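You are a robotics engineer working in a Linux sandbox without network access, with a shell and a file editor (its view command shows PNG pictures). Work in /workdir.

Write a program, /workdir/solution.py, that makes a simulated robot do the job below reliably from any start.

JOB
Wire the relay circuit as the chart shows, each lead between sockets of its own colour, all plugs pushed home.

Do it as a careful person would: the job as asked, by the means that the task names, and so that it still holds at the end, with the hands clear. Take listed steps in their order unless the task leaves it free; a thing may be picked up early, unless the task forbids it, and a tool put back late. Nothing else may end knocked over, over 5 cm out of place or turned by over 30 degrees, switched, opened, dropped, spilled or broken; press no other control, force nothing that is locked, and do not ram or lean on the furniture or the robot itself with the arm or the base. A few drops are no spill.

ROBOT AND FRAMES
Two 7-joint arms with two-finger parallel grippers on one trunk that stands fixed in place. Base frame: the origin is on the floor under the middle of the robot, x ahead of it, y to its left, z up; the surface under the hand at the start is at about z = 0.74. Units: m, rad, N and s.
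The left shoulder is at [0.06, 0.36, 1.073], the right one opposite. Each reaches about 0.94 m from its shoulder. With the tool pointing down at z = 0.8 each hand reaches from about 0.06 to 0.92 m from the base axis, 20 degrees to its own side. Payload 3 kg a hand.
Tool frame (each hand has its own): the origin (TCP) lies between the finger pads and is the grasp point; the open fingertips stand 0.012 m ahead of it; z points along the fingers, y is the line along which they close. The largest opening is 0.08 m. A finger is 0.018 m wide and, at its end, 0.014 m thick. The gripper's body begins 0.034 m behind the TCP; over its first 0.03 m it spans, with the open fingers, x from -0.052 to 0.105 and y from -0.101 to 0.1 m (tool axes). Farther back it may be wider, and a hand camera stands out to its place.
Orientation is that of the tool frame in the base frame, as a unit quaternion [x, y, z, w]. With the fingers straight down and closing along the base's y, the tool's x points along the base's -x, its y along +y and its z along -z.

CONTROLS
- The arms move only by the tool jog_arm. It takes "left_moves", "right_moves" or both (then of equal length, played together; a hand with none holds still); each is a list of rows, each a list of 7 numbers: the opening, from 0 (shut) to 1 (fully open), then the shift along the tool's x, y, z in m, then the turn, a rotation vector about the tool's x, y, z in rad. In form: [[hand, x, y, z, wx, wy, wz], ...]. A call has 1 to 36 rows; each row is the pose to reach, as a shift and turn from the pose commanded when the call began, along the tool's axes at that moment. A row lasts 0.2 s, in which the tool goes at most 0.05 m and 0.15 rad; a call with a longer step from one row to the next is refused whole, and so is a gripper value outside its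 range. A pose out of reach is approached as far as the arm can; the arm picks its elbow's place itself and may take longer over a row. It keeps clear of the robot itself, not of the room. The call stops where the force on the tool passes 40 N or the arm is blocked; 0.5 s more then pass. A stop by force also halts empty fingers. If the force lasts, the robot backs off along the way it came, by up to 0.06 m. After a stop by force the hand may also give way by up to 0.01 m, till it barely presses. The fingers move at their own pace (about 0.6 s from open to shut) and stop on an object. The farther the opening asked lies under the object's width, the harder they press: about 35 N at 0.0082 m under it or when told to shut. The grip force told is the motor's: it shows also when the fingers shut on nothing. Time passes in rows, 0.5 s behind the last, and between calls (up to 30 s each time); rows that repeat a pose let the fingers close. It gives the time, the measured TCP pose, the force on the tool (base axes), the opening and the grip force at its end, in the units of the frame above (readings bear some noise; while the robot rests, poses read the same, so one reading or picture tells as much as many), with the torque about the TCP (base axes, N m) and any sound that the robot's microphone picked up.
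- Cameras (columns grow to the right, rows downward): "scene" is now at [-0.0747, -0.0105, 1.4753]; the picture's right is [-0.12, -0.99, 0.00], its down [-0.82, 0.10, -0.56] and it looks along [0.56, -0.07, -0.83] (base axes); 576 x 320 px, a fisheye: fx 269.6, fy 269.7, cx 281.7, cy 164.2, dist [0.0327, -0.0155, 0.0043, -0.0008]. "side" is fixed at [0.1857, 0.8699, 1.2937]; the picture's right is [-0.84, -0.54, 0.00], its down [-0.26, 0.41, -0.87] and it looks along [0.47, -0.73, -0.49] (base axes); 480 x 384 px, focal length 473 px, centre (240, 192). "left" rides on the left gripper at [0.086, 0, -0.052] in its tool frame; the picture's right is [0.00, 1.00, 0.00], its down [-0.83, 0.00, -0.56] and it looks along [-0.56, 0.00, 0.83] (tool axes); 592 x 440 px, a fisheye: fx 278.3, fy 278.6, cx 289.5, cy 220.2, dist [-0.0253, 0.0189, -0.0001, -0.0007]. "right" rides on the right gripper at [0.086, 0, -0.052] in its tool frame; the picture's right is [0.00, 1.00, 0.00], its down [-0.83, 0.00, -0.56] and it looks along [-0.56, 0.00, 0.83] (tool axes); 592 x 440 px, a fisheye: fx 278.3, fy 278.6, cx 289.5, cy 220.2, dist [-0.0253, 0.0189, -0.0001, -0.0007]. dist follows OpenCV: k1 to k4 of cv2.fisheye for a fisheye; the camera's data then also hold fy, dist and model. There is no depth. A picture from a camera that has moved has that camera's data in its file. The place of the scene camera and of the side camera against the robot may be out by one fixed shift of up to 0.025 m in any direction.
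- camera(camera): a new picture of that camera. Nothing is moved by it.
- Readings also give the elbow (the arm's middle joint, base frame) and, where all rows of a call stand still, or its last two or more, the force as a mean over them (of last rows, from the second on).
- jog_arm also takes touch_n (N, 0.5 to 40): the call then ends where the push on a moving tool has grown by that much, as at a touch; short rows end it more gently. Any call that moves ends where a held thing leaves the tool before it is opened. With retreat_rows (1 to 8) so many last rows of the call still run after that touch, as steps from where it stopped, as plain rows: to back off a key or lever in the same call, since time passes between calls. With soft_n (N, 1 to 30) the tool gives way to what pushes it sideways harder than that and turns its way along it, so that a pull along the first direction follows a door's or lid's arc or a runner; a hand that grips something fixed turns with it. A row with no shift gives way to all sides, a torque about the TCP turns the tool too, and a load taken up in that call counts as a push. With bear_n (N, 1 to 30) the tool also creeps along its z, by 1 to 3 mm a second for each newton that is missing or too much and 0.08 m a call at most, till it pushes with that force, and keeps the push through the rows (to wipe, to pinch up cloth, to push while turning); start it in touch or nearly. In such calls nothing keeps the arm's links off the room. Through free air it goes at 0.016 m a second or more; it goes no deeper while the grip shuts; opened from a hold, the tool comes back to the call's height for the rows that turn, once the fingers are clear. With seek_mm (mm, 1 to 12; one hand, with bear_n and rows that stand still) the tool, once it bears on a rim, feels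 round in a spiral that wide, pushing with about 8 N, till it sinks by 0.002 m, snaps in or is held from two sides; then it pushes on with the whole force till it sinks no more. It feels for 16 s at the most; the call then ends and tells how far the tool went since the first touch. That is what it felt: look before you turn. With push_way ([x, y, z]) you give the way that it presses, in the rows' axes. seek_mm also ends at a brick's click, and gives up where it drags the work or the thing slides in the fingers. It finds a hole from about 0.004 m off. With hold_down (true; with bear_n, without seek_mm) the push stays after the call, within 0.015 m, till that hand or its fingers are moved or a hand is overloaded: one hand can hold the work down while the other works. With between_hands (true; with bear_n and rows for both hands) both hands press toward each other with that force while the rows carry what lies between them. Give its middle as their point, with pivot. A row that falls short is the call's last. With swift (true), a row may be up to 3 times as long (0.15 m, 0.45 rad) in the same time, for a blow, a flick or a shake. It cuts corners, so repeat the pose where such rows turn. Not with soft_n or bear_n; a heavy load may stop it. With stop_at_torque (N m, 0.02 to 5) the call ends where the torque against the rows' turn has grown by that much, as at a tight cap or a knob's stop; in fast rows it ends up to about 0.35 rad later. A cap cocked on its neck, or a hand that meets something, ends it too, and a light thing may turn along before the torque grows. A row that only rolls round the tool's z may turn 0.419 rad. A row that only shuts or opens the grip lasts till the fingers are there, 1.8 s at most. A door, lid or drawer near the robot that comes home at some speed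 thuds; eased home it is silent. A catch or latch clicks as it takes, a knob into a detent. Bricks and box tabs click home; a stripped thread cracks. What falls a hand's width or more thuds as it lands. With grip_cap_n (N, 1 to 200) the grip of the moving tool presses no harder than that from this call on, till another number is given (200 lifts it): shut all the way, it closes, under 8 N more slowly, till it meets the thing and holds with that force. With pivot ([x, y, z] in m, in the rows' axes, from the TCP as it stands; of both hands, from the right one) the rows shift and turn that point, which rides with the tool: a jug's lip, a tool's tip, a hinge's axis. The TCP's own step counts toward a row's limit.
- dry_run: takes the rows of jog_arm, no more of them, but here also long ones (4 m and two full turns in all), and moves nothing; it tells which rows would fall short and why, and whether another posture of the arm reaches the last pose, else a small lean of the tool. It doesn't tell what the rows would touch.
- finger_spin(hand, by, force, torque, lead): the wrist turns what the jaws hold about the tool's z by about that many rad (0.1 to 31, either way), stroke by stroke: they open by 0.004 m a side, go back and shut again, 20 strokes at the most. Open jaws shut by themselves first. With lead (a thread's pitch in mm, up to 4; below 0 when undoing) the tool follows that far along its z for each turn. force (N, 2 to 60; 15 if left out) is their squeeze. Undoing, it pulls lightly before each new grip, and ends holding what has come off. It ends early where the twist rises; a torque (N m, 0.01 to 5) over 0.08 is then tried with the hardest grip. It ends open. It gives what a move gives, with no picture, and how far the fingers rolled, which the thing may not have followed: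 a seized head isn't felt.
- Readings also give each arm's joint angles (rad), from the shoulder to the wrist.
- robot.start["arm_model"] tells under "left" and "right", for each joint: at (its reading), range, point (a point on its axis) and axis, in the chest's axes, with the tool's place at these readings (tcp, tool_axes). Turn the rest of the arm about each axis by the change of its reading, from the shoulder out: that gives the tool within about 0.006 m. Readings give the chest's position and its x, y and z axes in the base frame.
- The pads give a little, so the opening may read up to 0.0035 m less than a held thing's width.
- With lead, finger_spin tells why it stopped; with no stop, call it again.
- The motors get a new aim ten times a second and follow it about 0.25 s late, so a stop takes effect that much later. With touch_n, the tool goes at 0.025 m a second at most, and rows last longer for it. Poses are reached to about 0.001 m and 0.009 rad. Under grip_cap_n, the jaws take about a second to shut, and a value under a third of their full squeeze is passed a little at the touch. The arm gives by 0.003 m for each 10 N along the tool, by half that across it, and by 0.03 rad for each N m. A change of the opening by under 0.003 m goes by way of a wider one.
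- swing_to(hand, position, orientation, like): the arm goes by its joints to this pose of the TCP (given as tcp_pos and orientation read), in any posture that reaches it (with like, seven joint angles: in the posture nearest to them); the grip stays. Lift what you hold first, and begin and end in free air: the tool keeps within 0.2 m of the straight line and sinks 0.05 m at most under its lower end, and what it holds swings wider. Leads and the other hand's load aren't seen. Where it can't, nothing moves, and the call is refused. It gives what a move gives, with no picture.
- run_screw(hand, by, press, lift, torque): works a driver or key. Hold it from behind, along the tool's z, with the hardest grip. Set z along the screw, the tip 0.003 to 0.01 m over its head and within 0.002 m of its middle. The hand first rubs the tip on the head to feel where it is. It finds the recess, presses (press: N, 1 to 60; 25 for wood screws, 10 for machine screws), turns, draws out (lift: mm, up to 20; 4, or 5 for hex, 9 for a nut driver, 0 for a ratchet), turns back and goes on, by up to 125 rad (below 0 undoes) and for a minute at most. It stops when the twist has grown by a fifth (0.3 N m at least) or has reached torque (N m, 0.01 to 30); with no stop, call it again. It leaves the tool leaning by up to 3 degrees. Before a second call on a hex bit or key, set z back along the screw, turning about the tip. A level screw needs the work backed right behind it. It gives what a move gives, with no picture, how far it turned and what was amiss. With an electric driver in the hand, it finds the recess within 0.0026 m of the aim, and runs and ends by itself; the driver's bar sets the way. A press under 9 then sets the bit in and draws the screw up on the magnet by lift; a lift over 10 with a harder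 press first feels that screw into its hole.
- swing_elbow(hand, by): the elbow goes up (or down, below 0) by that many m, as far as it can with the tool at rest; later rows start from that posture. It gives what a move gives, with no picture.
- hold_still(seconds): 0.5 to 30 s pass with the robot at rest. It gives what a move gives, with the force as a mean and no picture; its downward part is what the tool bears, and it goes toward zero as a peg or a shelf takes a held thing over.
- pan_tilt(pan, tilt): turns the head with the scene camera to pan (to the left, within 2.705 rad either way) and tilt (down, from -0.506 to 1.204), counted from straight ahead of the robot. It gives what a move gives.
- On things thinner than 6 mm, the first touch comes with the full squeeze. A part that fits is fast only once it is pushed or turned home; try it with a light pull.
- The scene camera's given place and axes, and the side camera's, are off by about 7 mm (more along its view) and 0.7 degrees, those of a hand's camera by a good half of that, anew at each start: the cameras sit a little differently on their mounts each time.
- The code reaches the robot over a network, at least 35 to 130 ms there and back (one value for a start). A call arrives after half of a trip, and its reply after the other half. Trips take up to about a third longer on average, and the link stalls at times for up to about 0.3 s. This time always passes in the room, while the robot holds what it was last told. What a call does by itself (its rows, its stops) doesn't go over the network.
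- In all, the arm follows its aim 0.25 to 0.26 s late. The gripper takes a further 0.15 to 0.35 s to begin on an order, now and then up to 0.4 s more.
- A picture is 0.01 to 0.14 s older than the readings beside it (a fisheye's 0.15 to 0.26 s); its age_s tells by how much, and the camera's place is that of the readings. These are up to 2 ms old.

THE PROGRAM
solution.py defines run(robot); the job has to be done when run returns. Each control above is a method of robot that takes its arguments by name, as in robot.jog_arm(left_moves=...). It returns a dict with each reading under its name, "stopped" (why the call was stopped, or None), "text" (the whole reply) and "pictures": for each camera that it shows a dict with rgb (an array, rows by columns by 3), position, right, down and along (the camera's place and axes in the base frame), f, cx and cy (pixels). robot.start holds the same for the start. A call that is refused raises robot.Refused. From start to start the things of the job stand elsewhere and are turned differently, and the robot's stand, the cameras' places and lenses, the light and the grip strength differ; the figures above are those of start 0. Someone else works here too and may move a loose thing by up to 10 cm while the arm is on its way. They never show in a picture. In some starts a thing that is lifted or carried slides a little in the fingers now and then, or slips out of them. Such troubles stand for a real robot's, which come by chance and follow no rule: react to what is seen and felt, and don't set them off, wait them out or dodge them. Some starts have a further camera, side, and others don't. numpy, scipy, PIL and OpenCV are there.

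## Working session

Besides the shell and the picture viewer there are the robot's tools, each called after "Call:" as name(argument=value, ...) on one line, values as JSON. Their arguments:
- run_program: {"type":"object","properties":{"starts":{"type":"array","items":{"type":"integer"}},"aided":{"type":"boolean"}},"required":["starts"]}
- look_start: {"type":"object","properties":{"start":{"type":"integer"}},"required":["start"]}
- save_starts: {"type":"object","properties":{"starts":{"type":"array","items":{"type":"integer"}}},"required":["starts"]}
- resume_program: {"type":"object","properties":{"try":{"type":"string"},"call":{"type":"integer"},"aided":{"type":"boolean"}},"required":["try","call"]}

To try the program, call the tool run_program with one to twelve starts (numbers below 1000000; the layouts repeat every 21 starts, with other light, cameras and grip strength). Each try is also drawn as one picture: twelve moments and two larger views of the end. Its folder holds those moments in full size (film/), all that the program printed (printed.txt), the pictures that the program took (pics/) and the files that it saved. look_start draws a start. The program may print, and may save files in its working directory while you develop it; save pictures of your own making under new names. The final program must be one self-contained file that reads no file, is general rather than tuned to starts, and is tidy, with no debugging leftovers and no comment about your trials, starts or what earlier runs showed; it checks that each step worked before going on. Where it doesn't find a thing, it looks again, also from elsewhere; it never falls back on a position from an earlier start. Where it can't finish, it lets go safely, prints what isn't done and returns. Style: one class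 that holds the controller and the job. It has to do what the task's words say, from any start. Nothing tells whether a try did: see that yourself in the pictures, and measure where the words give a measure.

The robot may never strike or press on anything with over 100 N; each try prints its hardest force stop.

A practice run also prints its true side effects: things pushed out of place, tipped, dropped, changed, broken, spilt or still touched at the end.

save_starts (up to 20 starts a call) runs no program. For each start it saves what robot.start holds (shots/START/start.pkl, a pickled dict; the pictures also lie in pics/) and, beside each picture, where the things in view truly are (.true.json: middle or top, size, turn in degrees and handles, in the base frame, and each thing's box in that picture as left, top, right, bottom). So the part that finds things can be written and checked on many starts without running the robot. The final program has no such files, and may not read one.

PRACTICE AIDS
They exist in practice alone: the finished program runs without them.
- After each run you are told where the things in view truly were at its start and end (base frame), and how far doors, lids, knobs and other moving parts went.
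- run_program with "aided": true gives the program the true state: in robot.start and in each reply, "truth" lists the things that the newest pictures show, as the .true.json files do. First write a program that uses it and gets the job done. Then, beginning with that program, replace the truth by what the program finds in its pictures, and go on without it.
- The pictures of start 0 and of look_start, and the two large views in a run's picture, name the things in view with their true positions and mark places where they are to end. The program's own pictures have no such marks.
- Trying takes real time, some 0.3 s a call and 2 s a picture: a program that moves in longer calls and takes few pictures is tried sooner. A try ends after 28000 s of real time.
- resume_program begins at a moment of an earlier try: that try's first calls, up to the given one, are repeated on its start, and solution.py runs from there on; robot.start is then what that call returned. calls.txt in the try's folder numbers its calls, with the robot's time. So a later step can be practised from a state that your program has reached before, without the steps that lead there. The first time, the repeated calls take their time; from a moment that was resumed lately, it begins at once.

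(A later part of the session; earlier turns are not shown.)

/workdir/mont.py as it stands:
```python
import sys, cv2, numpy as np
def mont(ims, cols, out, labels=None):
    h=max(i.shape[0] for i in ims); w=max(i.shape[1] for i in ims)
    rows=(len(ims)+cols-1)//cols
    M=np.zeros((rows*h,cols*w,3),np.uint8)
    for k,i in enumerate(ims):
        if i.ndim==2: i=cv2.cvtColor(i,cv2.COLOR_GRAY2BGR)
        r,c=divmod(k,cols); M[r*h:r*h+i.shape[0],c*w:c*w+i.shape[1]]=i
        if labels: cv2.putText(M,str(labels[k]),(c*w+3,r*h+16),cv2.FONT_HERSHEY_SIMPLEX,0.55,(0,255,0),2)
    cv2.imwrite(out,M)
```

Call:
run_program(starts=[210000,315001,420005,525007,630008,735010,840013,945015,987016,123465,234573,345674], aided=false)

```text
start 210000: the program ran to its end; ended at 932 s after 603 calls; force stops 1, the hardest at 40 N; side effects: none; picture: runs/029_start210000/film.png
truly, at the start (base frame, m): red lead middle [0.698, 0.469, 0.743]; red plug middle [0.586, 0.516, 0.746], turned 81.0 degrees; red plug middle [0.571, 0.48, 0.746], turned 75.0 degrees; yellow lead middle [0.809, 0.432, 0.744]; yellow plug middle [0.694, 0.459, 0.747], turned 89.0 degrees; yellow plug middle [0.681, 0.427, 0.746], turned 85.0 degrees; blue lead middle [0.709, 0.325, 0.743]; blue plug middle [0.588, 0.353, 0.746], turned 86.0 degrees; blue plug middle [0.585, 0.316, 0.746], turned 86.0 degrees; red lead middle [0.609, -0.23, 0.743]; red plug middle [0.506, -0.162, 0.746], turned 65.0 degrees; red plug middle [0.49, -0.196, 0.746], turned 65.0 degrees; yellow lead middle [0.625, -0.326, 0.743]; yellow plug middle [0.52, -0.261, 0.746], turned 67.0 degrees; yellow plug middle [0.505, -0.296, 0.746], turned 67.0 degrees; blue lead middle [0.837, -0.405, 0.743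]
truly, at the end (base frame, m): red lead middle [0.734, 0.053, 0.817]; red plug middle [0.671, 0.096, 0.812], turned 98.0 degrees; red plug middle [0.671, 0.002, 0.812], turned 100.0 degrees; yellow lead middle [0.71, -0.008, 0.836]; yellow plug middle [0.621, 0.002, 0.812], turned 34.0 degrees; yellow plug middle [0.671, -0.071, 0.812], turned 96.0 degrees; blue lead middle [0.684, 0.096, 0.841]; blue plug middle [0.621, 0.138, 0.812], turned -34.0 degrees; blue plug middle [0.621, 0.044, 0.812], turned 80.0 degrees; red lead middle [0.708, 0.197, 0.833]; red plug middle [0.671, 0.211, 0.812], turned -123.0 degrees; red plug middle [0.671, 0.138, 0.812], turned 101.0 degrees; yellow lead middle [0.714, 0.143, 0.85]; yellow plug middle [0.621, 0.211, 0.812], turned 79.0 degrees; yellow plug middle [0.671, 0.044, 0.812], turned 97.0 degrees; blue lead middle [0.691, 0.014, 0.859]
All six leads are plugged in.

start 315001: the program ran to its end; ended at 1303 s after 729 calls; force stops 0; side effects: none; picture: runs/029_start315001/film.png
truly, at the start (base frame, m): red lead middle [0.58, 0.329, 0.743]; red plug middle [0.456, 0.32, 0.746], turned 103.0 degrees; red plug middle [0.464, 0.283, 0.746], turned 103.0 degrees; yellow lead middle [0.817, 0.405, 0.743]; yellow plug middle [0.693, 0.42, 0.746], turned 92.0 degrees; yellow plug middle [0.695, 0.382, 0.746], turned 92.0 degrees; blue lead middle [0.655, 0.233, 0.743]; blue plug middle [0.542, 0.27, 0.746], turned 69.0 degrees; blue plug middle [0.529, 0.234, 0.746], turned 69.0 degrees; red lead middle [0.65, -0.26, 0.743]; red plug middle [0.55, -0.185, 0.746], turned 62.0 degrees; red plug middle [0.533, -0.219, 0.746], turned 62.0 degrees; yellow lead middle [0.79, -0.348, 0.743];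 yellow plug middle [0.683, -0.285, 0.747], turned 68.0 degrees; yellow plug middle [0.669, -0.321, 0.746], turned 68.0 degrees; blue lead middle [0.728, -0.484, 0.743]
truly, at the end (base frame, m): red lead middle [0.639, 0.08, 0.828]; red plug middle [0.671, 0.161, 0.812], turned -124.0 degrees; red plug middle [0.671, 0.088, 0.812], turned 90.0 degrees; yellow lead middle [0.706, -0.052, 0.838]; yellow plug middle [0.621, -0.048, 0.812], turned -23.0 degrees; yellow plug middle [0.671, -0.121, 0.812], turned 90.0 degrees; blue lead middle [0.578, 0.002, 0.842]; blue plug middle [0.621, 0.088, 0.812], turned -123.0 degrees; blue plug middle [0.621, -0.006, 0.812], turned 103.0 degrees; red lead middle [0.733, -0.008, 0.824]; red plug middle [0.671, 0.046, 0.812], turned -90.0 degrees; red plug middle [0.671, -0.048, 0.812], turned 93.0 degrees; yellow lead middle [0.615, 0.047, 0.828]; yellow plug middle [0.621, 0.161, 0.812], turned -131.0 degrees; yellow plug middle [0.671, -0.006, 0.812], turned 89.0 degrees; blue lead middle [0.681, -0.039, 0.846]
RELAY A2 to SUPPLY 0V a: the plug didn't go home in SUPPLY 0V a
All six leads are plugged in.

start 420005: the program ran to its end; ended at 1175 s after 733 calls; force stops 0; side effects: none; picture: runs/029_start420005/film.png
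truly, at the start (base frame, m): red lead middle [0.621, 0.402, 0.743]; red plug middle [0.497, 0.395, 0.746], turned 101.0 degrees; red plug middle [0.503, 0.37, 0.746], turned 97.0 degrees; yellow lead middle [0.598, 0.33, 0.744]; yellow plug middle [0.492, 0.272, 0.746], turned 126.0 degrees; yellow plug middle [0.51, 0.239, 0.746], turned 130.0 degrees; blue lead middle [0.78, 0.223, 0.743]; blue plug middle [0.694, 0.253, 0.746], turned 75.0 degrees; blue plug middle [0.684, 0.217, 0.746], turned 75.0 degrees; red lead middle [0.82, -0.248, 0.743]; red plug middle [0.696, -0.254, 0.746], turned 102.0 degrees; red plug middle [0.704, -0.291, 0.746], turned 102.0 degrees; yellow lead middle [0.654, -0.323, 0.743]; yellow plug middle [0.528, -0.329, 0.746], turned 113.0 degrees; yellow plug middle [0.543, -0.365, 0.746], turned 113.0 degrees; blue lead middle [0.647, -0.452, 0.743]
truly, at the end (base frame, m): red lead middle [0.703, -0.041, 0.83]; red plug middle [0.671, -0.004, 0.812], turned -132.0 degrees; red plug middle [0.671, -0.098, 0.812], turned 96.0 degrees; yellow lead middle [0.709, -0.112, 0.838]; yellow plug middle [0.621, -0.098, 0.812], turned -13.0 degrees; yellow plug middle [0.671, -0.171, 0.812], turned 100.0 degrees; blue lead middle [0.601, -0.063, 0.842]; blue plug middle [0.621, 0.038, 0.812], turned -95.0 degrees; blue plug middle [0.621, -0.056, 0.812], turned 91.0 degrees; red lead middle [0.665, 0.02, 0.834]; red plug middle [0.671, 0.111, 0.812], turned -145.0 degrees; red plug middle [0.671, 0.038, 0.812], turned 90.0 degrees; yellow lead middle [0.618, -0.005, 0.825]; yellow plug middle [0.621, 0.111, 0.812], turned -143.0 degrees; yellow plug middle [0.671, -0.056, 0.812], turned 79.0 degrees; blue lead middle [0.689, -0.099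, 0.861]
VALVE Y+ to RELAY 14: the fingers met something above the bench
RELAY A2 to SUPPLY 0V a: the plug didn't go home in SUPPLY 0V a
All six leads are plugged in.

start 525007: the program ran to its end; ended at 1239 s after 767 calls; force stops 0; side effects: none; picture: runs/029_start525007/film.png
truly, at the start (base frame, m): red lead middle [0.612, 0.326, 0.743]; red plug middle [0.52, 0.41, 0.746], turned 56.0 degrees; red plug middle [0.499, 0.378, 0.746], turned 56.0 degrees; yellow lead middle [0.844, 0.252, 0.743]; yellow plug middle [0.72, 0.256, 0.746], turned 97.0 degrees; yellow plug middle [0.725, 0.218, 0.746], turned 97.0 degrees; blue lead middle [0.591, 0.189, 0.749]; blue plug middle [0.48, 0.139, 0.746], turned 124.0 degrees; blue plug middle [0.501, 0.108, 0.746], turned 124.0 degrees; red lead middle [0.57, -0.237, 0.756]; red plug middle [0.454, -0.177, 0.747], turned 68.0 degrees; red plug middle [0.458, -0.224, 0.747], turned 64.0 degrees; yellow lead middle [0.593, -0.261, 0.753]; yellow plug middle [0.471, -0.286, 0.746], turned 108.0 degrees; yellow plug middle [0.498, -0.341, 0.746], turned 132.0 degrees; blue lead middle [0.767, -0.509, 0.743]
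truly, at the end (base frame, m): red lead middle [0.695, 0.098, 0.83]; red plug middle [0.671, 0.111, 0.813], turned -168.0 degrees; red plug middle [0.671, 0.038, 0.812], turned 98.0 degrees; yellow lead middle [0.702, -0.099, 0.839]; yellow plug middle [0.621, -0.098, 0.812], turned -44.0 degrees; yellow plug middle [0.671, -0.171, 0.812], turned 89.0 degrees; blue lead middle [0.618, -0.062, 0.843]; blue plug middle [0.621, 0.038, 0.812], turned -78.0 degrees; blue plug middle [0.621, -0.056, 0.812], turned 93.0 degrees; red lead middle [0.732, -0.042, 0.824]; red plug middle [0.671, -0.004, 0.812], turned -96.0 degrees; red plug middle [0.671, -0.098, 0.812], turned -81.0 degrees; yellow lead middle [0.706, 0.023, 0.851]; yellow plug middle [0.621, 0.111, 0.812], turned -168.0 degrees; yellow plug middle [0.671, -0.056, 0.812], turned -100.0 degrees; blue lead middle [0.691, -0.086, 0.858]
RELAY 11 to SUPPLY 24V b: a plug slipped out of the right hand
RELAY 11 to SUPPLY 24V b: the lead doesn't lie alone in front of the board
RELAY 11 to SUPPLY 24V b: a plug slipped out of the right hand
SUPPLY 24V a to SENSOR IN: a plug slipped out of the left hand
All six leads are plugged in.

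start 630008: the program ran to its end; ended at 821 s after 535 calls; force stops 0; side effects: none; picture: runs/029_start630008/film.png
truly, at the start (base frame, m): red lead middle [0.625, 0.301, 0.743]; red plug middle [0.501, 0.294, 0.746], turned 102.0 degrees; red plug middle [0.509, 0.256, 0.746], turned 102.0 degrees; yellow lead middle [0.789, 0.376, 0.743]; yellow plug middle [0.681, 0.316, 0.747], turned 127.0 degrees; yellow plug middle [0.703, 0.287, 0.746], turned 127.0 degrees; blue lead middle [0.807, 0.222, 0.743]; blue plug middle [0.683, 0.228, 0.746], turned 96.0 degrees; blue plug middle [0.687, 0.191, 0.746], turned 96.0 degrees; red lead middle [0.745, -0.277, 0.743]; red plug middle [0.621, -0.258, 0.746], turned 93.0 degrees; red plug middle [0.623, -0.296, 0.746], turned 93.0 degrees; yellow lead middle [0.631, -0.343, 0.743]; yellow plug middle [0.509, -0.323, 0.746], turned 90.0 degrees; yellow plug middle [0.509, -0.361, 0.746], turned 90.0 degrees; blue lead middle [0.81, -0.525, 0.743]
truly, at the end (base frame, m): red lead middle [0.734, -0.054, 0.827]; red plug middle [0.671, -0.004, 0.812], turned -104.0 degrees; red plug middle [0.671, -0.098, 0.812], turned 98.0 degrees; yellow lead middle [0.703, -0.1, 0.84]; yellow plug middle [0.621, -0.098, 0.812], turned -57.0 degrees; yellow plug middle [0.671, -0.171, 0.812], turned 91.0 degrees; blue lead middle [0.678, -0.006, 0.845]; blue plug middle [0.621, 0.038, 0.812], turned -61.0 degrees; blue plug middle [0.621, -0.056, 0.812], turned 88.0 degrees; red lead middle [0.698, 0.085, 0.836]; red plug middle [0.671, 0.111, 0.812], turned -136.0 degrees; red plug middle [0.671, 0.038, 0.812], turned 89.0 degrees; yellow lead middle [0.714, 0.044, 0.848]; yellow plug middle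 [0.621, 0.111, 0.812], turned 98.0 degrees; yellow plug middle [0.671, -0.056, 0.812], turned 106.0 degrees; blue lead middle [0.688, -0.098, 0.865]
All six leads are plugged in.

start 735010: the program ran to its end; ended at 856 s after 538 calls; force stops 0; side effects: none; picture: runs/029_start735010/film.png
truly, at the start (base frame, m): red lead middle [0.805, 0.397, 0.743]; red plug middle [0.695, 0.339, 0.746], turned 127.0 degrees; red plug middle [0.718, 0.309, 0.746], turned 127.0 degrees; yellow lead middle [0.635, 0.193, 0.743]; yellow plug middle [0.518, 0.236, 0.746], turned 79.0 degrees; yellow plug middle [0.511, 0.198, 0.746], turned 79.0 degrees; blue lead middle [0.74, 0.159, 0.743]; blue plug middle [0.631, 0.197, 0.746], turned 63.0 degrees; blue plug middle [0.614, 0.163, 0.746], turned 63.0 degrees; red lead middle [0.544, -0.14, 0.756]; red plug middle [0.45, -0.203, 0.746], turned 117.0 degrees; red plug middle [0.468, -0.236, 0.746], turned 118.0 degrees; yellow lead middle [0.766, -0.418, 0.743]; yellow plug middle [0.644, -0.393, 0.746], turned 87.0 degrees; yellow plug middle [0.642, -0.431, 0.746], turned 87.0 degrees; blue lead middle [0.686, -0.325, 0.743]
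truly, at the end (base frame, m): red lead middle [0.688, 0.039, 0.829]; red plug middle [0.671, 0.061, 0.812], turned -128.0 degrees; red plug middle [0.671, -0.012, 0.812], turned 91.0 degrees; yellow lead middle [0.711, -0.015, 0.844]; yellow plug middle [0.621, 0.061, 0.812], turned 78.0 degrees; yellow plug middle [0.671, -0.106, 0.812], turned 96.0 degrees; blue lead middle [0.689, -0.027, 0.861]; blue plug middle [0.621, -0.012, 0.812], turned 58.0 degrees; blue plug middle [0.621, -0.106, 0.812], turned 88.0 degrees; red lead middle [0.736, -0.075, 0.837]; red plug middle [0.671, -0.054, 0.812], turned 95.0 degrees; red plug middle [0.671, -0.148, 0.812], turned 109.0 degrees; yellow lead middle [0.711, -0.162, 0.837]; yellow plug middle [0.621, -0.148, 0.812], turned -11.0 degrees; yellow plug middle [0.671, -0.221, 0.812], turned 94.0 degrees; blue lead middle [0.689, -0.15, 0.866]
All six leads are plugged in.

start 840013: the program ran to its end; ended at 326 s after 277 calls; force stops 0; side effects: red lead a on the floor; red lead b on the floor; picture: runs/029_start840013/film.png
truly, at the start (base frame, m): red lead middle [0.565, 0.331, 0.743]; red plug middle [0.451, 0.281, 0.746], turned 123.0 degrees; red plug middle [0.472, 0.249, 0.746], turned 123.0 degrees; yellow lead middle [0.746, 0.365, 0.743]; yellow plug middle [0.629, 0.324, 0.746], turned 118.0 degrees; yellow plug middle [0.647, 0.29, 0.746], turned 118.0 degrees; blue lead middle [0.767, 0.213, 0.743]; blue plug middle [0.644, 0.226, 0.746], turned 93.0 degrees; blue plug middle [0.646, 0.188, 0.746], turned 93.0 degrees; red lead middle [0.803, -0.31, 0.743]; red plug middle [0.683, -0.28, 0.746], turned 85.0 degrees; red plug middle [0.679, -0.317, 0.746], turned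 85.0 degrees; yellow lead middle [0.691, -0.375, 0.743]; yellow plug middle [0.585, -0.311, 0.746], turned 68.0 degrees; yellow plug middle [0.571, -0.346, 0.746], turned 68.0 degrees; blue lead middle [0.582, -0.423, 0.743]
truly, at the end (base frame, m): red lead middle [0.733, -0.051, 0.831]; red plug middle [0.671, -0.004, 0.812], turned -107.0 degrees; red plug middle [0.671, -0.098, 0.812], turned 97.0 degrees; yellow lead middle [0.746, 0.365, 0.743]; yellow plug middle [0.629, 0.324, 0.746], turned 118.0 degrees; yellow plug middle [0.647, 0.29, 0.746], turned 118.0 degrees; blue lead middle [0.767, 0.213, 0.743]; blue plug middle [0.644, 0.226, 0.746], turned 93.0 degrees; blue plug middle [0.646, 0.188, 0.746], turned 93.0 degrees; red lead middle [0.141, -0.199, 0.042]; yellow lead middle [0.692, -0.375, 0.743]; yellow plug middle [0.586, -0.311, 0.747], turned 69.0 degrees; yellow plug middle [0.571, -0.346, 0.746], turned 68.0 degrees; blue lead middle [0.582, -0.423, 0.743]; blue plug middle [0.458, -0.416, 0.746], turned 96.0 degrees; blue plug middle [0.461, -0.454, 0.746], turned 96.0 degrees
SUPPLY 24V a to SENSOR IN: a plug slipped out of the right hand
SUPPLY 24V a to SENSOR IN: a plug slipped out of the right hand
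SUPPLY 24V a to SENSOR IN: a plug slipped out of the right hand
SUPPLY 24V a to SENSOR IN: no loose red plug is to be seen
SUPPLY 24V a to SENSOR IN: no loose red plug is to be seen
SUPPLY 24V a to SENSOR IN: no loose red plug is to be seen
SUPPLY 24V a to SENSOR IN: no loose red plug is to be seen
SUPPLY 24V a to SENSOR IN: no loose red plug is to be seen
SUPPLY 24V a to SENSOR IN: no loose red plug is to be seen
SUPPLY 24V a to SENSOR IN: no loose red plug is to be seen
Not done: SUPPLY 24V a to SENSOR IN
Not done: RELAY A1 to SENSOR OUT
Not done: VALVE Y+ to RELAY 14
Not done: VALVE Y- to SUPPLY 0V b
Not done: RELAY A2 to SUPPLY 0V a

start 945015: the program ran to its end; ended at 1039 s after 646 calls; force stops 0; side effects: none; picture: runs/029_start945015/film.png
truly, at the start (base frame, m): red lead middle [0.662, 0.496, 0.743]; red plug middle [0.541, 0.523, 0.746], turned 86.0 degrees; red plug middle [0.538, 0.485, 0.746], turned 86.0 degrees; yellow lead middle [0.559, 0.196, 0.776]; yellow plug middle [0.473, 0.272, 0.746], turned 63.0 degrees; yellow plug middle [0.456, 0.238, 0.746], turned 63.0 degrees; blue lead middle [0.731, 0.38, 0.743]; blue plug middle [0.614, 0.339, 0.746], turned 118.0 degrees; blue plug middle [0.632, 0.305, 0.746], turned 118.0 degrees; red lead middle [0.587, -0.161, 0.744]; red plug middle [0.519, -0.069, 0.746], turned 95.0 degrees; red plug middle [0.523, -0.107, 0.746], turned 95.0 degrees; yellow lead middle [0.651, -0.254, 0.743]; yellow plug middle [0.532, -0.22, 0.746], turned 83.0 degrees; yellow plug middle [0.527, -0.257, 0.746], turned 83.0 degrees; blue lead middle [0.79, -0.352, 0.743]
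truly, at the end (base frame, m): red lead middle [0.735, 0.179, 0.833]; red plug middle [0.671, 0.211, 0.812], turned -119.0 degrees; red plug middle [0.671, 0.138, 0.812], turned 97.0 degrees; yellow lead middle [0.608, 0.097, 0.822]; yellow plug middle [0.621, 0.211, 0.812], turned -172.0 degrees; yellow plug middle [0.671, 0.044, 0.812], turned 51.0 degrees; blue lead middle [0.616, 0.04, 0.871]; blue plug middle [0.621, 0.138, 0.812], turned -75.0 degrees; blue plug middle [0.621, 0.044, 0.812], turned 89.0 degrees; red lead middle [0.723, 0.082, 0.842]; red plug middle [0.671, 0.096, 0.812], turned -62.0 degrees; red plug middle [0.671, 0.002, 0.812], turned -111.0 degrees; yellow lead middle [0.714, -0.003, 0.849]; yellow plug middle [0.621, 0.002, 0.812], turned 87.0 degrees; yellow plug middle [0.671, -0.071, 0.812], turned 100.0 degrees; blue lead middle [0.679, -0.003, 0.866]
All six leads are plugged in.

start 987016: the program ran to its end; ended at 884 s after 545 calls; force stops 0; side effects: none; picture: runs/029_start987016/film.png
truly, at the start (base frame, m): red lead middle [0.747, 0.44, 0.743]; red plug middle [0.635, 0.494, 0.746], turned 73.0 degrees; red plug middle [0.624, 0.458, 0.746], turned 73.0 degrees; yellow lead middle [0.643, 0.464, 0.748]; yellow plug middle [0.524, 0.432, 0.746], turned 115.0 degrees; yellow plug middle [0.541, 0.398, 0.746], turned 115.0 degrees; blue lead middle [0.648, 0.321, 0.743]; blue plug middle [0.525, 0.339, 0.746], turned 91.0 degrees; blue plug middle [0.525, 0.301, 0.746], turned 91.0 degrees; red lead middle [0.676, -0.157, 0.743]; red plug middle [0.552, -0.153, 0.746], turned 97.0 degrees; red plug middle [0.557, -0.191, 0.746], turned 97.0 degrees; yellow lead middle [0.619, -0.274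, 0.743]; yellow plug middle [0.504, -0.229, 0.746], turned 77.0 degrees; yellow plug middle [0.495, -0.266, 0.746], turned 77.0 degrees; blue lead middle [0.762, -0.388, 0.743]
truly, at the end (base frame, m): red lead middle [0.735, 0.172, 0.823]; red plug middle [0.671, 0.211, 0.812], turned -45.0 degrees; red plug middle [0.671, 0.138, 0.812], turned 97.0 degrees; yellow lead middle [0.714, -0.024, 0.837]; yellow plug middle [0.621, 0.002, 0.812], turned -12.0 degrees; yellow plug middle [0.671, -0.071, 0.812], turned 84.0 degrees; blue lead middle [0.691, 0.011, 0.857]; blue plug middle [0.621, 0.096, 0.812], turned 36.0 degrees; blue plug middle [0.621, -0.071, 0.812], turned 95.0 degrees; red lead middle [0.735, 0.055, 0.819]; red plug middle [0.671, 0.096, 0.812], turned 106.0 degrees; red plug middle [0.671, 0.002, 0.812], turned 99.0 degrees; yellow lead middle [0.711, 0.143, 0.835]; yellow plug middle [0.621, 0.211, 0.812], turned 87.0 degrees; yellow plug middle [0.671, 0.044, 0.812], turned 103.0 degrees; blue lead middle [0.687, 0.098, 0.84]
All six leads are plugged in.

start 123465: the program ran to its end; ended at 985 s after 619 calls; force stops 0; side effects: none; picture: runs/029_start123465/film.png
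truly, at the start (base frame, m): red lead middle [0.812, 0.314, 0.743]; red plug middle [0.701, 0.369, 0.746], turned 72.0 degrees; red plug middle [0.69, 0.333, 0.746], turned 72.0 degrees; yellow lead middle [0.619, 0.284, 0.743]; yellow plug middle [0.497, 0.259, 0.746], turned 112.0 degrees; yellow plug middle [0.511, 0.224, 0.746], turned 112.0 degrees; blue lead middle [0.584, 0.153, 0.743]; blue plug middle [0.526, 0.114, 0.746], turned 59.0 degrees; blue plug middle [0.507, 0.081, 0.746], turned 59.0 degrees; red lead middle [0.783, -0.332, 0.743]; red plug middle [0.68, -0.309, 0.746], turned 80.0 degrees; red plug middle [0.674, -0.346, 0.746], turned 80.0 degrees; yellow lead middle [0.664, -0.388, 0.743]; yellow plug middle [0.548, -0.346, 0.746], turned 79.0 degrees; yellow plug middle [0.54, -0.383, 0.746], turned 79.0 degrees; blue lead middle [0.791, -0.488, 0.743]
truly, at the end (base frame, m): red lead middle [0.734, -0.099, 0.823]; red plug middle [0.671, -0.054, 0.812], turned 14.0 degrees; red plug middle [0.671, -0.148, 0.812], turned 88.0 degrees; yellow lead middle [0.708, -0.154, 0.836]; yellow plug middle [0.621, -0.148, 0.812], turned 15.0 degrees; yellow plug middle [0.671, -0.221, 0.812], turned 103.0 degrees; blue lead middle [0.665, -0.003, 0.841]; blue plug middle [0.621, -0.012, 0.812], turned 82.0 degrees; blue plug middle [0.621, -0.106, 0.812], turned 121.0 degrees; red lead middle [0.717, 0.06, 0.82]; red plug middle [0.671, 0.061, 0.812], turned 101.0 degrees; red plug middle [0.671, -0.012, 0.812], turned 91.0 degrees; yellow lead middle [0.711, -0.004, 0.836]; yellow plug middle [0.621, 0.061, 0.812], turned 73.0 degrees; yellow plug middle [0.671, -0.106, 0.812], turned 102.0 degrees; blue lead middle [0.687, -0.149, 0.865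]
All six leads are plugged in.

start 234573: the program ran to its end; ended at 1074 s after 663 calls; force stops 0; side effects: none; picture: runs/029_start234573/film.png
truly, at the start (base frame, m): red lead middle [0.688, 0.408, 0.743]; red plug middle [0.575, 0.458, 0.746], turned 75.0 degrees; red plug middle [0.565, 0.421, 0.746], turned 75.0 degrees; yellow lead middle [0.641, 0.26, 0.743]; yellow plug middle [0.532, 0.311, 0.746], turned 73.0 degrees; yellow plug middle [0.516, 0.277, 0.746], turned 74.0 degrees; blue lead middle [0.607, 0.203, 0.746]; blue plug middle [0.547, 0.181, 0.746], turned 55.0 degrees; blue plug middle [0.525, 0.15, 0.746], turned 55.0 degrees; red lead middle [0.607, -0.159, 0.743]; red plug middle [0.541, -0.09, 0.746], turned 117.0 degrees; red plug middle [0.558, -0.124, 0.746], turned 117.0 degrees; yellow lead middle [0.752, -0.244, 0.743]; yellow plug middle [0.628, -0.249, 0.746], turned 101.0 degrees; yellow plug middle [0.636, -0.286, 0.746], turned 101.0 degrees; blue lead middle [0.795, -0.427, 0.743]
truly, at the end (base frame, m): red lead middle [0.784, 0.122, 0.824]; red plug middle [0.721, 0.161, 0.812], turned -118.0 degrees; red plug middle [0.721, 0.088, 0.812], turned 97.0 degrees; yellow lead middle [0.751, 0.093, 0.835]; yellow plug middle [0.671, 0.161, 0.812], turned -79.0 degrees; yellow plug middle [0.721, -0.006, 0.812], turned 100.0 degrees; blue lead middle [0.73, -0.01, 0.868]; blue plug middle [0.671, 0.046, 0.812], turned 99.0 degrees; blue plug middle [0.671, -0.121, 0.812], turned 102.0 degrees; red lead middle [0.676, -0.037, 0.831]; red plug middle [0.721, 0.046, 0.812], turned 39.0 degrees; red plug middle [0.721, -0.048, 0.812], turned 78.0 degrees; yellow lead middle [0.756, -0.055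, 0.837]; yellow plug middle [0.671, -0.048, 0.812], turned -6.0 degrees; yellow plug middle [0.721, -0.121, 0.812], turned 95.0 degrees; blue lead middle [0.645, -0.003, 0.827]
All six leads are plugged in.

start 345674: the program ran to its end; ended at 879 s after 566 calls; force stops 0; side effects: none; picture: runs/029_start345674/film.png
truly, at the start (base frame, m): red lead middle [0.761, 0.514, 0.743]; red plug middle [0.646, 0.469, 0.746], turned 120.0 degrees; red plug middle [0.665, 0.436, 0.746], turned 120.0 degrees; yellow lead middle [0.714, 0.265, 0.743]; yellow plug middle [0.59, 0.277, 0.746], turned 93.0 degrees; yellow plug middle [0.592, 0.239, 0.746], turned 93.0 degrees; blue lead middle [0.789, 0.244, 0.75]; blue plug middle [0.686, 0.301, 0.746], turned 58.0 degrees; blue plug middle [0.666, 0.269, 0.747], turned 58.0 degrees; red lead middle [0.662, -0.176, 0.743]; red plug middle [0.57, -0.092, 0.746], turned 81.0 degrees; red plug middle [0.564, -0.129, 0.746], turned 81.0 degrees; yellow lead middle [0.818, -0.316, 0.743]; yellow plug middle [0.697, -0.285, 0.746], turned 85.0 degrees; yellow plug middle [0.694, -0.323, 0.746], turned 85.0 degrees; blue lead middle [0.671, -0.394, 0.743]
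truly, at the end (base frame, m): red lead middle [0.831, 0.121, 0.819]; red plug middle [0.771, 0.161, 0.812], turned -110.0 degrees; red plug middle [0.771, 0.088, 0.812], turned 101.0 degrees; yellow lead middle [0.808, 0.081, 0.836]; yellow plug middle [0.721, 0.161, 0.812], turned -12.0 degrees; yellow plug middle [0.771, -0.006, 0.812], turned 99.0 degrees; blue lead middle [0.787, 0.069, 0.843]; blue plug middle [0.721, 0.088, 0.812], turned 74.0 degrees; blue plug middle [0.721, -0.006, 0.812], turned 116.0 degrees; red lead middle [0.749, -0.036, 0.825]; red plug middle [0.771, 0.046, 0.812], turned -87.0 degrees; red plug middle [0.771, -0.048, 0.812], turned 68.0 degrees; yellow lead middle [0.775, -0.06, 0.839]; yellow plug middle [0.721, -0.048, 0.812], turned -102.0 degrees; yellow plug middle [0.771, -0.121, 0.812], turned 98.0 degrees; blue lead middle [0.791, -0.041, 0.865]
All six leads are plugged in.
```

```bash
cd /workdir; cp solution.py old/final_v8.py; wc -l runs/029_start840013/calls.txt; sed -n 95,215p runs/029_start840013/calls.txt | cut -c1-170; ls runs/029_start840013/pics | grep png | tr '\n' ' '; cat rp.py
```

```text
277 runs/029_start840013/calls.txt
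95 147.2 s jog_arm
96 151.5 s jog_arm
97 152.7 s jog_arm
98 153.6 s jog_arm
99 155.4 s jog_arm
100 157.9 s swing_to
101 159.0 s jog_arm
102 159.1 s camera
103 159.8 s jog_arm
104 162.1 s swing_to
105 164.0 s jog_arm
106 164.1 s camera
107 164.1 s camera
108 166.1 s jog_arm
109 166.2 s camera
110 166.2 s camera
111 168.3 s jog_arm
112 168.3 s dry_run
113 170.8 s jog_arm
114 170.9 s camera
115 171.2 s dry_run
116 172.3 s jog_arm
117 175.0 s jog_arm
118 176.1 s jog_arm
119 177.4 s jog_arm
120 179.4 s jog_arm
121 180.5 s jog_arm
122 181.8 s jog_arm
123 183.8 s jog_arm
124 183.8 s camera
125 183.9 s camera
126 185.9 s jog_arm
127 185.9 s camera
128 186.0 s camera
129 187.9 s jog_arm
130 188.0 s dry_run
131 190.7 s jog_arm
132 190.8 s camera
133 191.1 s dry_run
134 192.2 s jog_arm
135 194.3 s jog_arm
136 195.4 s jog_arm
137 196.8 s jog_arm
138 197.9 s jog_arm
139 201.1 s jog_arm
140 203.8 s jog_arm
141 203.9 s camera
142 203.9 s camera
143 205.9 s jog_arm
144 205.9 s camera
145 206.0 s camera
146 208.0 s jog_arm
147 208.1 s dry_run
148 210.8 s jog_arm
149 210.8 s camera
150 211.2 s dry_run
151 212.3 s jog_arm
152 214.9 s jog_arm
153 216.1 s jog_arm
154 217.2 s jog_arm
155 219.9 s jog_arm
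156 222.7 s jog_arm
157 223.6 s jog_arm
158 225.5 s swing_to
159 227.4 s jog_arm
160 227.5 s camera
161 227.6 s camera
162 229.5 s jog_arm
163 229.6 s camera
164 229.7 s camera
165 231.8 s jog_arm
166 231.8 s camera
167 231.9 s camera
168 234.1 s jog_arm
169 234.1 s camera
170 234.2 s camera
171 236.2 s jog_arm
172 236.2 s camera
173 236.3 s camera
174 238.5 s jog_arm
175 239.9 s jog_arm
176 241.8 s jog_arm
177 241.9 s camera
178 241.9 s camera
179 243.9 s jog_arm
180 244.0 s camera
181 244.0 s camera
182 246.2 s jog_arm
183 246.2 s camera
184 246.3 s camera
185 248.4 s jog_arm
186 248.5 s camera
187 248.6 s camera
188 250.5 s jog_arm
189 250.6 s camera
190 250.6 s camera
191 253.0 s jog_arm
192 254.5 s jog_arm
193 256.4 s jog_arm
194 256.5 s camera
195 256.6 s camera
196 258.5 s jog_arm
197 258.6 s camera
198 258.6 s camera
199 260.8 s jog_arm
200 260.8 s camera
201 260.9 s camera
202 263.1 s jog_arm
203 263.1 s camera
204 263.2 s camera
205 265.1 s jog_arm
206 265.2 s camera
207 265.3 s camera
208 267.6 s jog_arm
209 268.9 s jog_arm
210 270.9 s jog_arm
211 270.9 s camera
212 271.0 s camera
213 272.9 s jog_arm
214 273.0 s camera
215 273.1 s camera
000_left.png 000_right.png 000_scene.png 000_side.png 004_left.png 006_left.png 009_left.png 011_left.png 015_right.png 018_right.png 020_right.png 023_right.png 026_left.png 027_right.png 030_left.png 031_right.png 036_left.png 058_right.png 061_right.png 072_left.png 073_right.png 087_right.png 090_right.png 101_left.png 102_right.png 124_right.png 129_left.png 130_right.png 132_left.png 133_right.png 138_right.png 149_left.png 150_right.png 152_left.png 153_right.png 158_right.png 168_left.png 169_right.png 171_left.png 172_right.png 177_right.png 189_left.png 190_right.png 192_left.png 193_right.png 195_left.png 196_right.png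 198_left.png 199_right.png 202_left.png 203_right.png 207_left.png 208_right.png 210_left.png 211_right.png 213_left.png 214_right.png 216_left.png 217_right.png 220_left.png 221_right.png 225_left.png 226_right.png 228_left.png 229_right.png 231_left.png 232_right.png 234_left.png 235_right.png 238_left.png 239_right.png 243_left.png 244_right.png 246_left.png 247_right.png 249_left.png 250_right.png 252_left.png 253_right.png 256_left.png 257_right.png 261_left.png 262_right.png 264_left.png 265_right.png 267_left.png 268_right.png 270_left.png 271_right.png 273_left.png 274_right.png 279_left.png 280_right.png 282_left.png 283_right.png 285_left.png 286_right.png 288_left.png 289_right.png 291_left.png 292_right.png 297_left.png 298_right.png 300_left.png 301_right.png 303_left.png 304_right.png 306_left.png 307_right.png 309_left.png 310_right.png # replay helper: rebuild a RelayWirer at a shot
import pickle,sys
exec(open('src/a_head.py').read()+open('src/b_motion.py').read()+open('src/c_job.py').read())
np.set_printoptions(precision=4, suppress=True, linewidth=170)
from mont import mont
_cache={}
def shots(run):
    if run not in _cache: _cache.clear(); _cache[run]=pickle.load(open(f'runs/{run}/shots.pkl','rb'))
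    return _cache[run]
class R:
    Refused=KeyError
    def __init__(s,rep): s.start=rep
def at(run,i):
    s=shots(run)[i]; w=RelayWirer(R(s['rep'])); st=s['state']
    w.board,w.yaw,w.mount,w.plugged=st['board'],st['yaw'],st['mount'],st['plugged']
    v=w.view_of(s['cam'],s); v['rgb']=s['rgb']
    return w,v,s
```

View /workdir/runs/029_start840013/film.png

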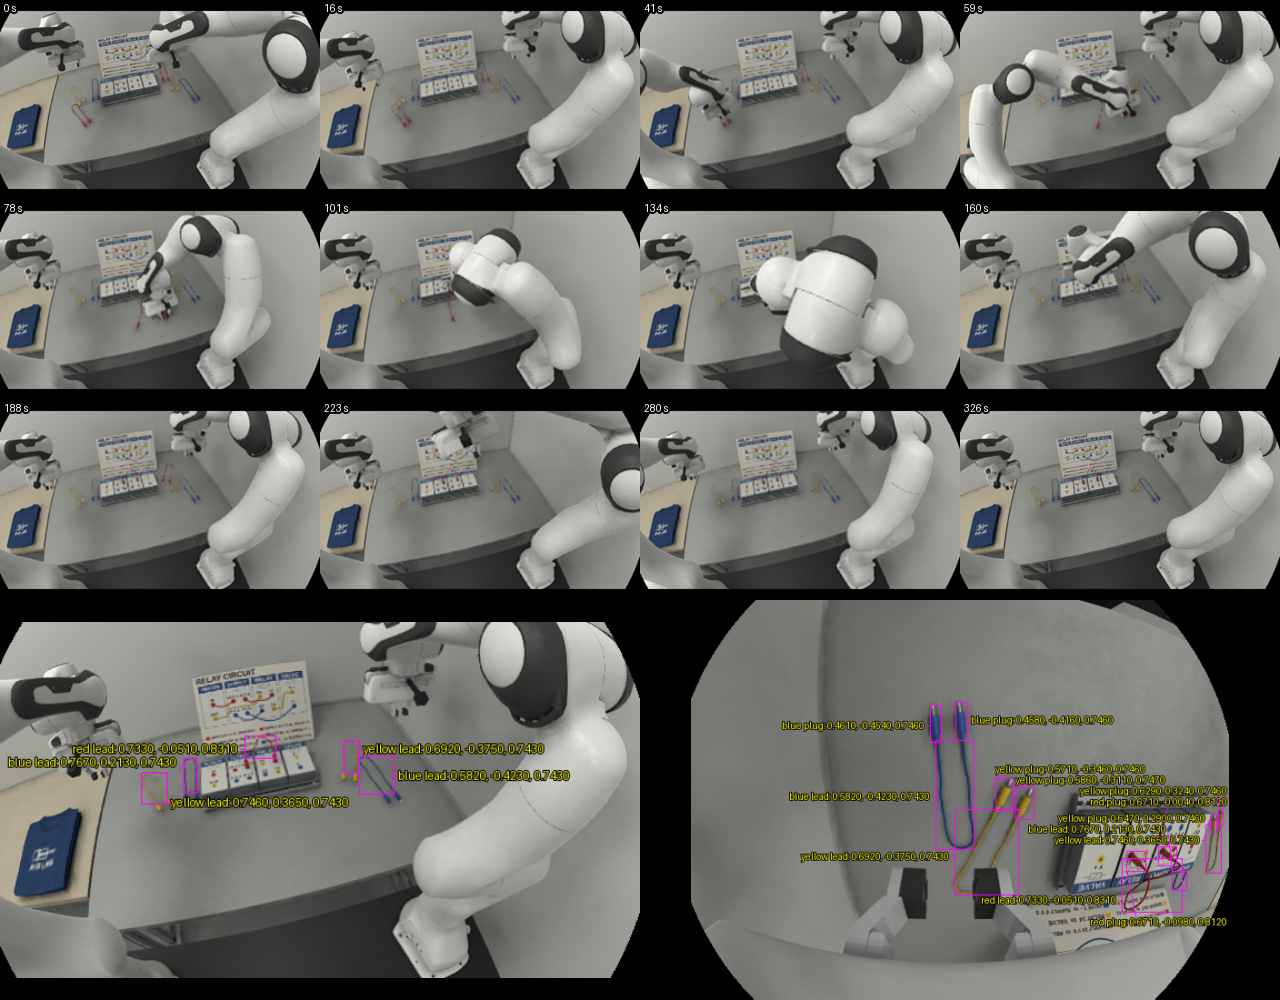

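```bash
cd /workdir; cat > pv.py <<'EOF'
import sys,glob,cv2,json,numpy as np
from mont import *
# pv.py cols scale RUNDIR n n n
ims=[];lab=[]
for n in sys.argv[4:]:
    f=glob.glob(f'runs/{sys.argv[3]}/pics/{int(n):03d}_*.png')[0]; j=json.load(open(f[:-3]+'json'))
    print(n,{k:np.round(j[k],3).tolist() for k in('position','along','right') if k in j})
    im=cv2.rotate(cv2.imread(f),cv2.ROTATE_180); sc=float(sys.argv[2])
    ims.append(cv2.resize(im,None,fx=sc,fy=sc)); lab.append(f.split('/')[-1])
mont(ims,int(sys.argv[1]),'v/a.png',lab)
EOF
python3 pv.py 3 1 029_start840013 138 158 177 133 153 172; grep -c "slipped" runs/0[12]*/printed.txt | grep -v ":0"
```

```text
138 {'position': [0.614, -0.336, 0.898], 'along': [0.346, 0.12, -0.931], 'right': [0.076, 0.985, 0.155]}
158 {'position': [0.604, -0.289, 0.896], 'along': [0.29, -0.159, -0.944], 'right': [0.497, 0.868, 0.006]}
177 {'position': [0.618, -0.268, 0.898], 'along': [0.362, -0.02, -0.932], 'right': [0.457, 0.875, 0.159]}
133 {'position': [0.498, -0.39, 1.09], 'along': [0.383, 0.0, -0.924], 'right': [-0.006, 1.0, -0.002]}
153 {'position': [0.499, -0.39, 1.09], 'along': [0.39, 0.003, -0.921], 'right': [-0.001, 1.0, 0.002]}
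172 {'position': [0.498, -0.392, 1.09], 'along': [0.386, 0.001, -0.923], 'right': [0.002, 1.0, 0.002]}
runs/011_start6/printed.txt:1
runs/012_start2/printed.txt:2
runs/013_start19/printed.txt:1
runs/013_start6/printed.txt:1
runs/016_start32/printed.txt:1
runs/016_start38/printed.txt:1
runs/016_start41/printed.txt:2
runs/017_start48/printed.txt:1
runs/017_start56/printed.txt:2
runs/018_start48/printed.txt:1
runs/020_start49/printed.txt:1
runs/020_start57/printed.txt:1
runs/020_start59/printed.txt:1
runs/020_start61/printed.txt:1
runs/021_start43/printed.txt:2
runs/021_start50/printed.txt:1
runs/022_start81/printed.txt:1
runs/022_start82/printed.txt:1
runs/022_start83/printed.txt:2
runs/024_start61/printed.txt:2
runs/024_start83/printed.txt:1
runs/025_start101/printed.txt:1
runs/025_start83/printed.txt:2
runs/025_start88/printed.txt:1
runs/025_start98/printed.txt:1
runs/028_start111/printed.txt:1
runs/029_start525007/printed.txt:3
runs/029_start840013/printed.txt:3
```

View /workdir/v/a.png

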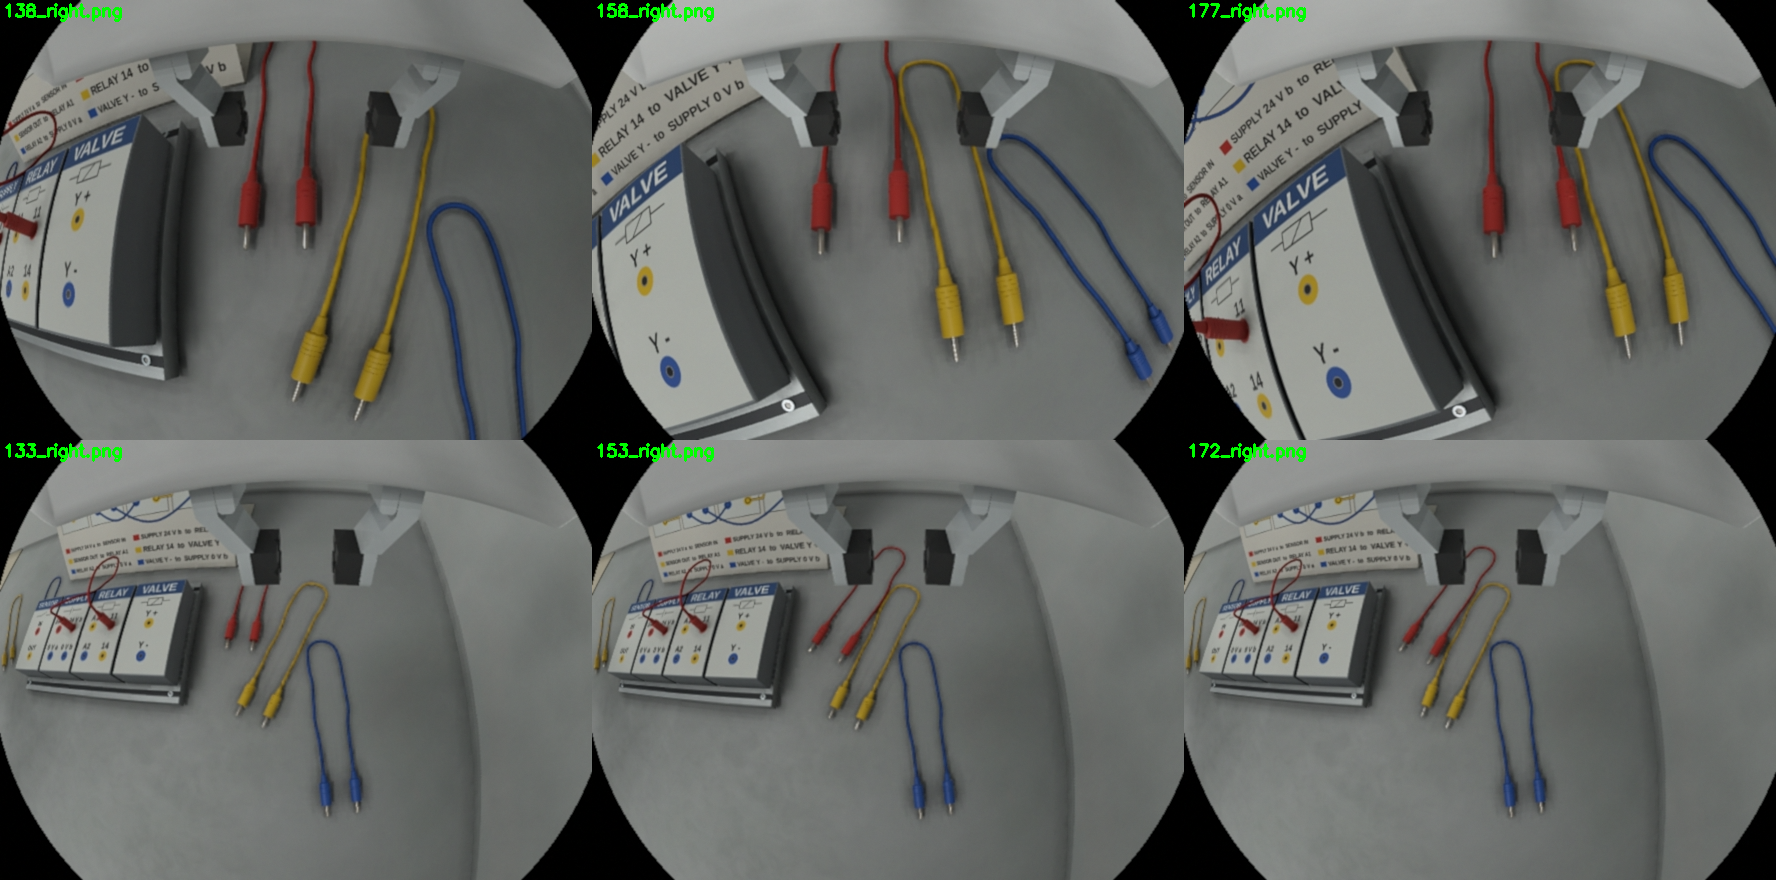

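```bash
cd /workdir; cat > sl.py <<'EOF'
import glob,re
for f in sorted(glob.glob('runs/0[123]*/log.txt')):
    L=open(f).read().splitlines()
    for i,l in enumerate(L):
        if 'slipped' in l:
            hand='L' if 'left' in l else 'R'; out=[]
            for k in range(i-1,max(0,i-14),-1):
                m=re.match(r'\s+\[(\d+)\] (\w+) t=\S+ real \S+ '+hand+r'(\d+) \[([^\]]*)\] F\S+ \S+ \S+ op([\d.-]+) \S+ q\[[^\]]*\](.*)',L[k])
                if m:
                    p=eval(m[4]); out.append(f"{m[2][:7]}{m[3]} {m[5]}"+(f" @{p[0]:.2f},{p[1]:.2f},{p[2]:.3f}" if not out or m[2]=='grip' else '')+(m[6][:22] if not out else ''))
                    if m[2]=='grip': break
            print(f.split('/')[1],' | '.join(out[::-1]))
EOF
python3 sl.py
```

```text
011_start6 grip1 12.0 @0.39,0.19,0.755 | pick3 0.0 @0.39,0.20,0.815  
012_start2 
012_start2 
013_start19 grip1 12.1 @0.44,0.08,0.755 | pick3 12.1 | plug_in15 0.1 @0.49,0.03,0.884 stopped in row 10 (le
013_start6 grip1 12.2 @0.40,-0.01,0.755 | pick3 12.2 | plug_in14 0.2 @0.43,-0.04,0.877 stopped in row 8 (rig
016_start32 grip1 12.2 @0.73,-0.40,0.753 | pick3 0.0 @0.73,-0.40,0.813  
016_start38 grip1 11.7 @0.65,-0.38,0.754 | pick4 0.1 @0.65,-0.38,0.815  
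016_start41 grip1 12.1 @0.39,0.04,0.755 | pick3 12.7 | plug_in19 0.2 @0.39,0.04,0.835 stopped in row 4 (lef
016_start41 grip1 12.1 @0.41,-0.03,0.755 | pick3 12.2 | plug_in17 0.0 @0.41,-0.03,0.835 stopped in row 4 (rig
017_start48 grip1 11.6 @0.39,-0.14,0.755 | pick3 0.0 @0.39,-0.14,0.816  
017_start56 grip1 11.7 @0.57,-0.13,0.755 | pick3 11.8 | lay_out11 0.0 @0.57,-0.13,1.027 stopped in row 7 (rig
017_start56 grip1 12.0 @0.48,-0.15,0.755 | pick3 12.0 | plug_in17 0.0 @0.61,-0.13,0.910 stopped in row 11 (ri
018_start48 grip1 11.2 @0.68,-0.31,0.759 | pick3 11.2 | lay_out11 10.9 | lay_out16 10.9 | lay_out5 10.5 | set_dow17 0.0 @0.36,-0.10,1.045 stopped in row 8 (rig
020_start49 grip1 2.5 @0.39,-0.07,0.754 | pick4 2.5 | lay_out11 0.3 @0.39,-0.06,1.079 stopped in row 9 (lef
020_start57 grip1 11.9 @0.43,0.19,0.755 | pick3 0.0 @0.42,0.19,0.815  
020_start59 grip1 11.9 @0.46,-0.06,0.755 | pick3 0.0 @0.46,-0.06,0.814  
020_start61 grip1 11.8 @0.55,-0.36,0.754 | pick4 11.8 | lay_out11 0.0 @0.55,-0.36,1.026 stopped in row 7 (rig
021_start43 grip1 12.3 @0.66,0.05,0.824 | unplug9 12.3 | lay_out11 11.4 | lay_out14 0.1 @0.39,0.05,1.198 stopped in row 8 (rig
021_start43 grip1 11.5 @0.52,-0.04,0.760 | pick3 11.7 | lay_out11 11.0 | lay_out23 0.0 @0.44,-0.03,1.215 stopped in row 9 (rig
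021_start50 grip1 11.9 @0.39,-0.19,0.755 | pick3 0.1 @0.39,-0.19,0.815   stops so far:2, the
022_start81 grip1 11.5 @0.55,0.12,0.757 | pick3 0.2 @0.55,0.12,0.816  
022_start82 grip1 12.1 @0.38,-0.14,0.755 | pick3 0.0 @0.38,-0.14,0.815  
022_start83 grip1 12.1 @0.48,-0.17,0.755 | pick3 0.2 @0.48,-0.17,0.815  
022_start83 grip1 12.1 @0.39,-0.09,0.755 | pick3 12.1 | plug_in18 0.1 @0.48,-0.01,0.897 stopped in row 10 (ri
024_start61 grip1 11.9 @0.39,-0.14,0.754 | pick4 11.8 | lay_out11 0.1 @0.39,-0.14,1.019 stopped in row 7 (rig
024_start61 grip1 12.0 @0.58,-0.07,0.759 | pick3 12.0 | set_dow29 0.0 @0.56,-0.06,0.897 stopped in row 7 (lef
024_start83 grip1 12.4 @0.39,-0.06,0.754 | pick4 0.0 @0.39,-0.06,0.815  
025_start101 grip1 11.6 @0.33,-0.20,0.755 | pick3 11.6 | plug_in19 0.3 @0.45,-0.17,0.897 stopped in row 11 (ri
025_start83 grip1 11.6 @0.49,-0.05,0.758 | pick4 0.0 @0.48,-0.05,0.817   stops so far:1, the
025_start83 grip1 11.9 @0.40,-0.26,0.755 | pick3 0.0 @0.40,-0.25,0.816   hardest press of ba
025_start88 grip1 11.7 @0.48,-0.37,0.755 | pick3 11.7 | lay_out11 0.0 @0.48,-0.37,1.028 stopped in row 7 (rig
025_start98 grip1 11.6 @0.55,-0.03,0.755 | pick3 11.6 | set_dow20 0.0 @0.55,0.01,1.044 stopped in row 10 (le
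028_start111 grip1 11.3 @0.43,-0.06,0.755 | pick3 11.3 | plug_in20 0.0 @0.54,-0.01,0.921 stopped in row 16 (ri
```

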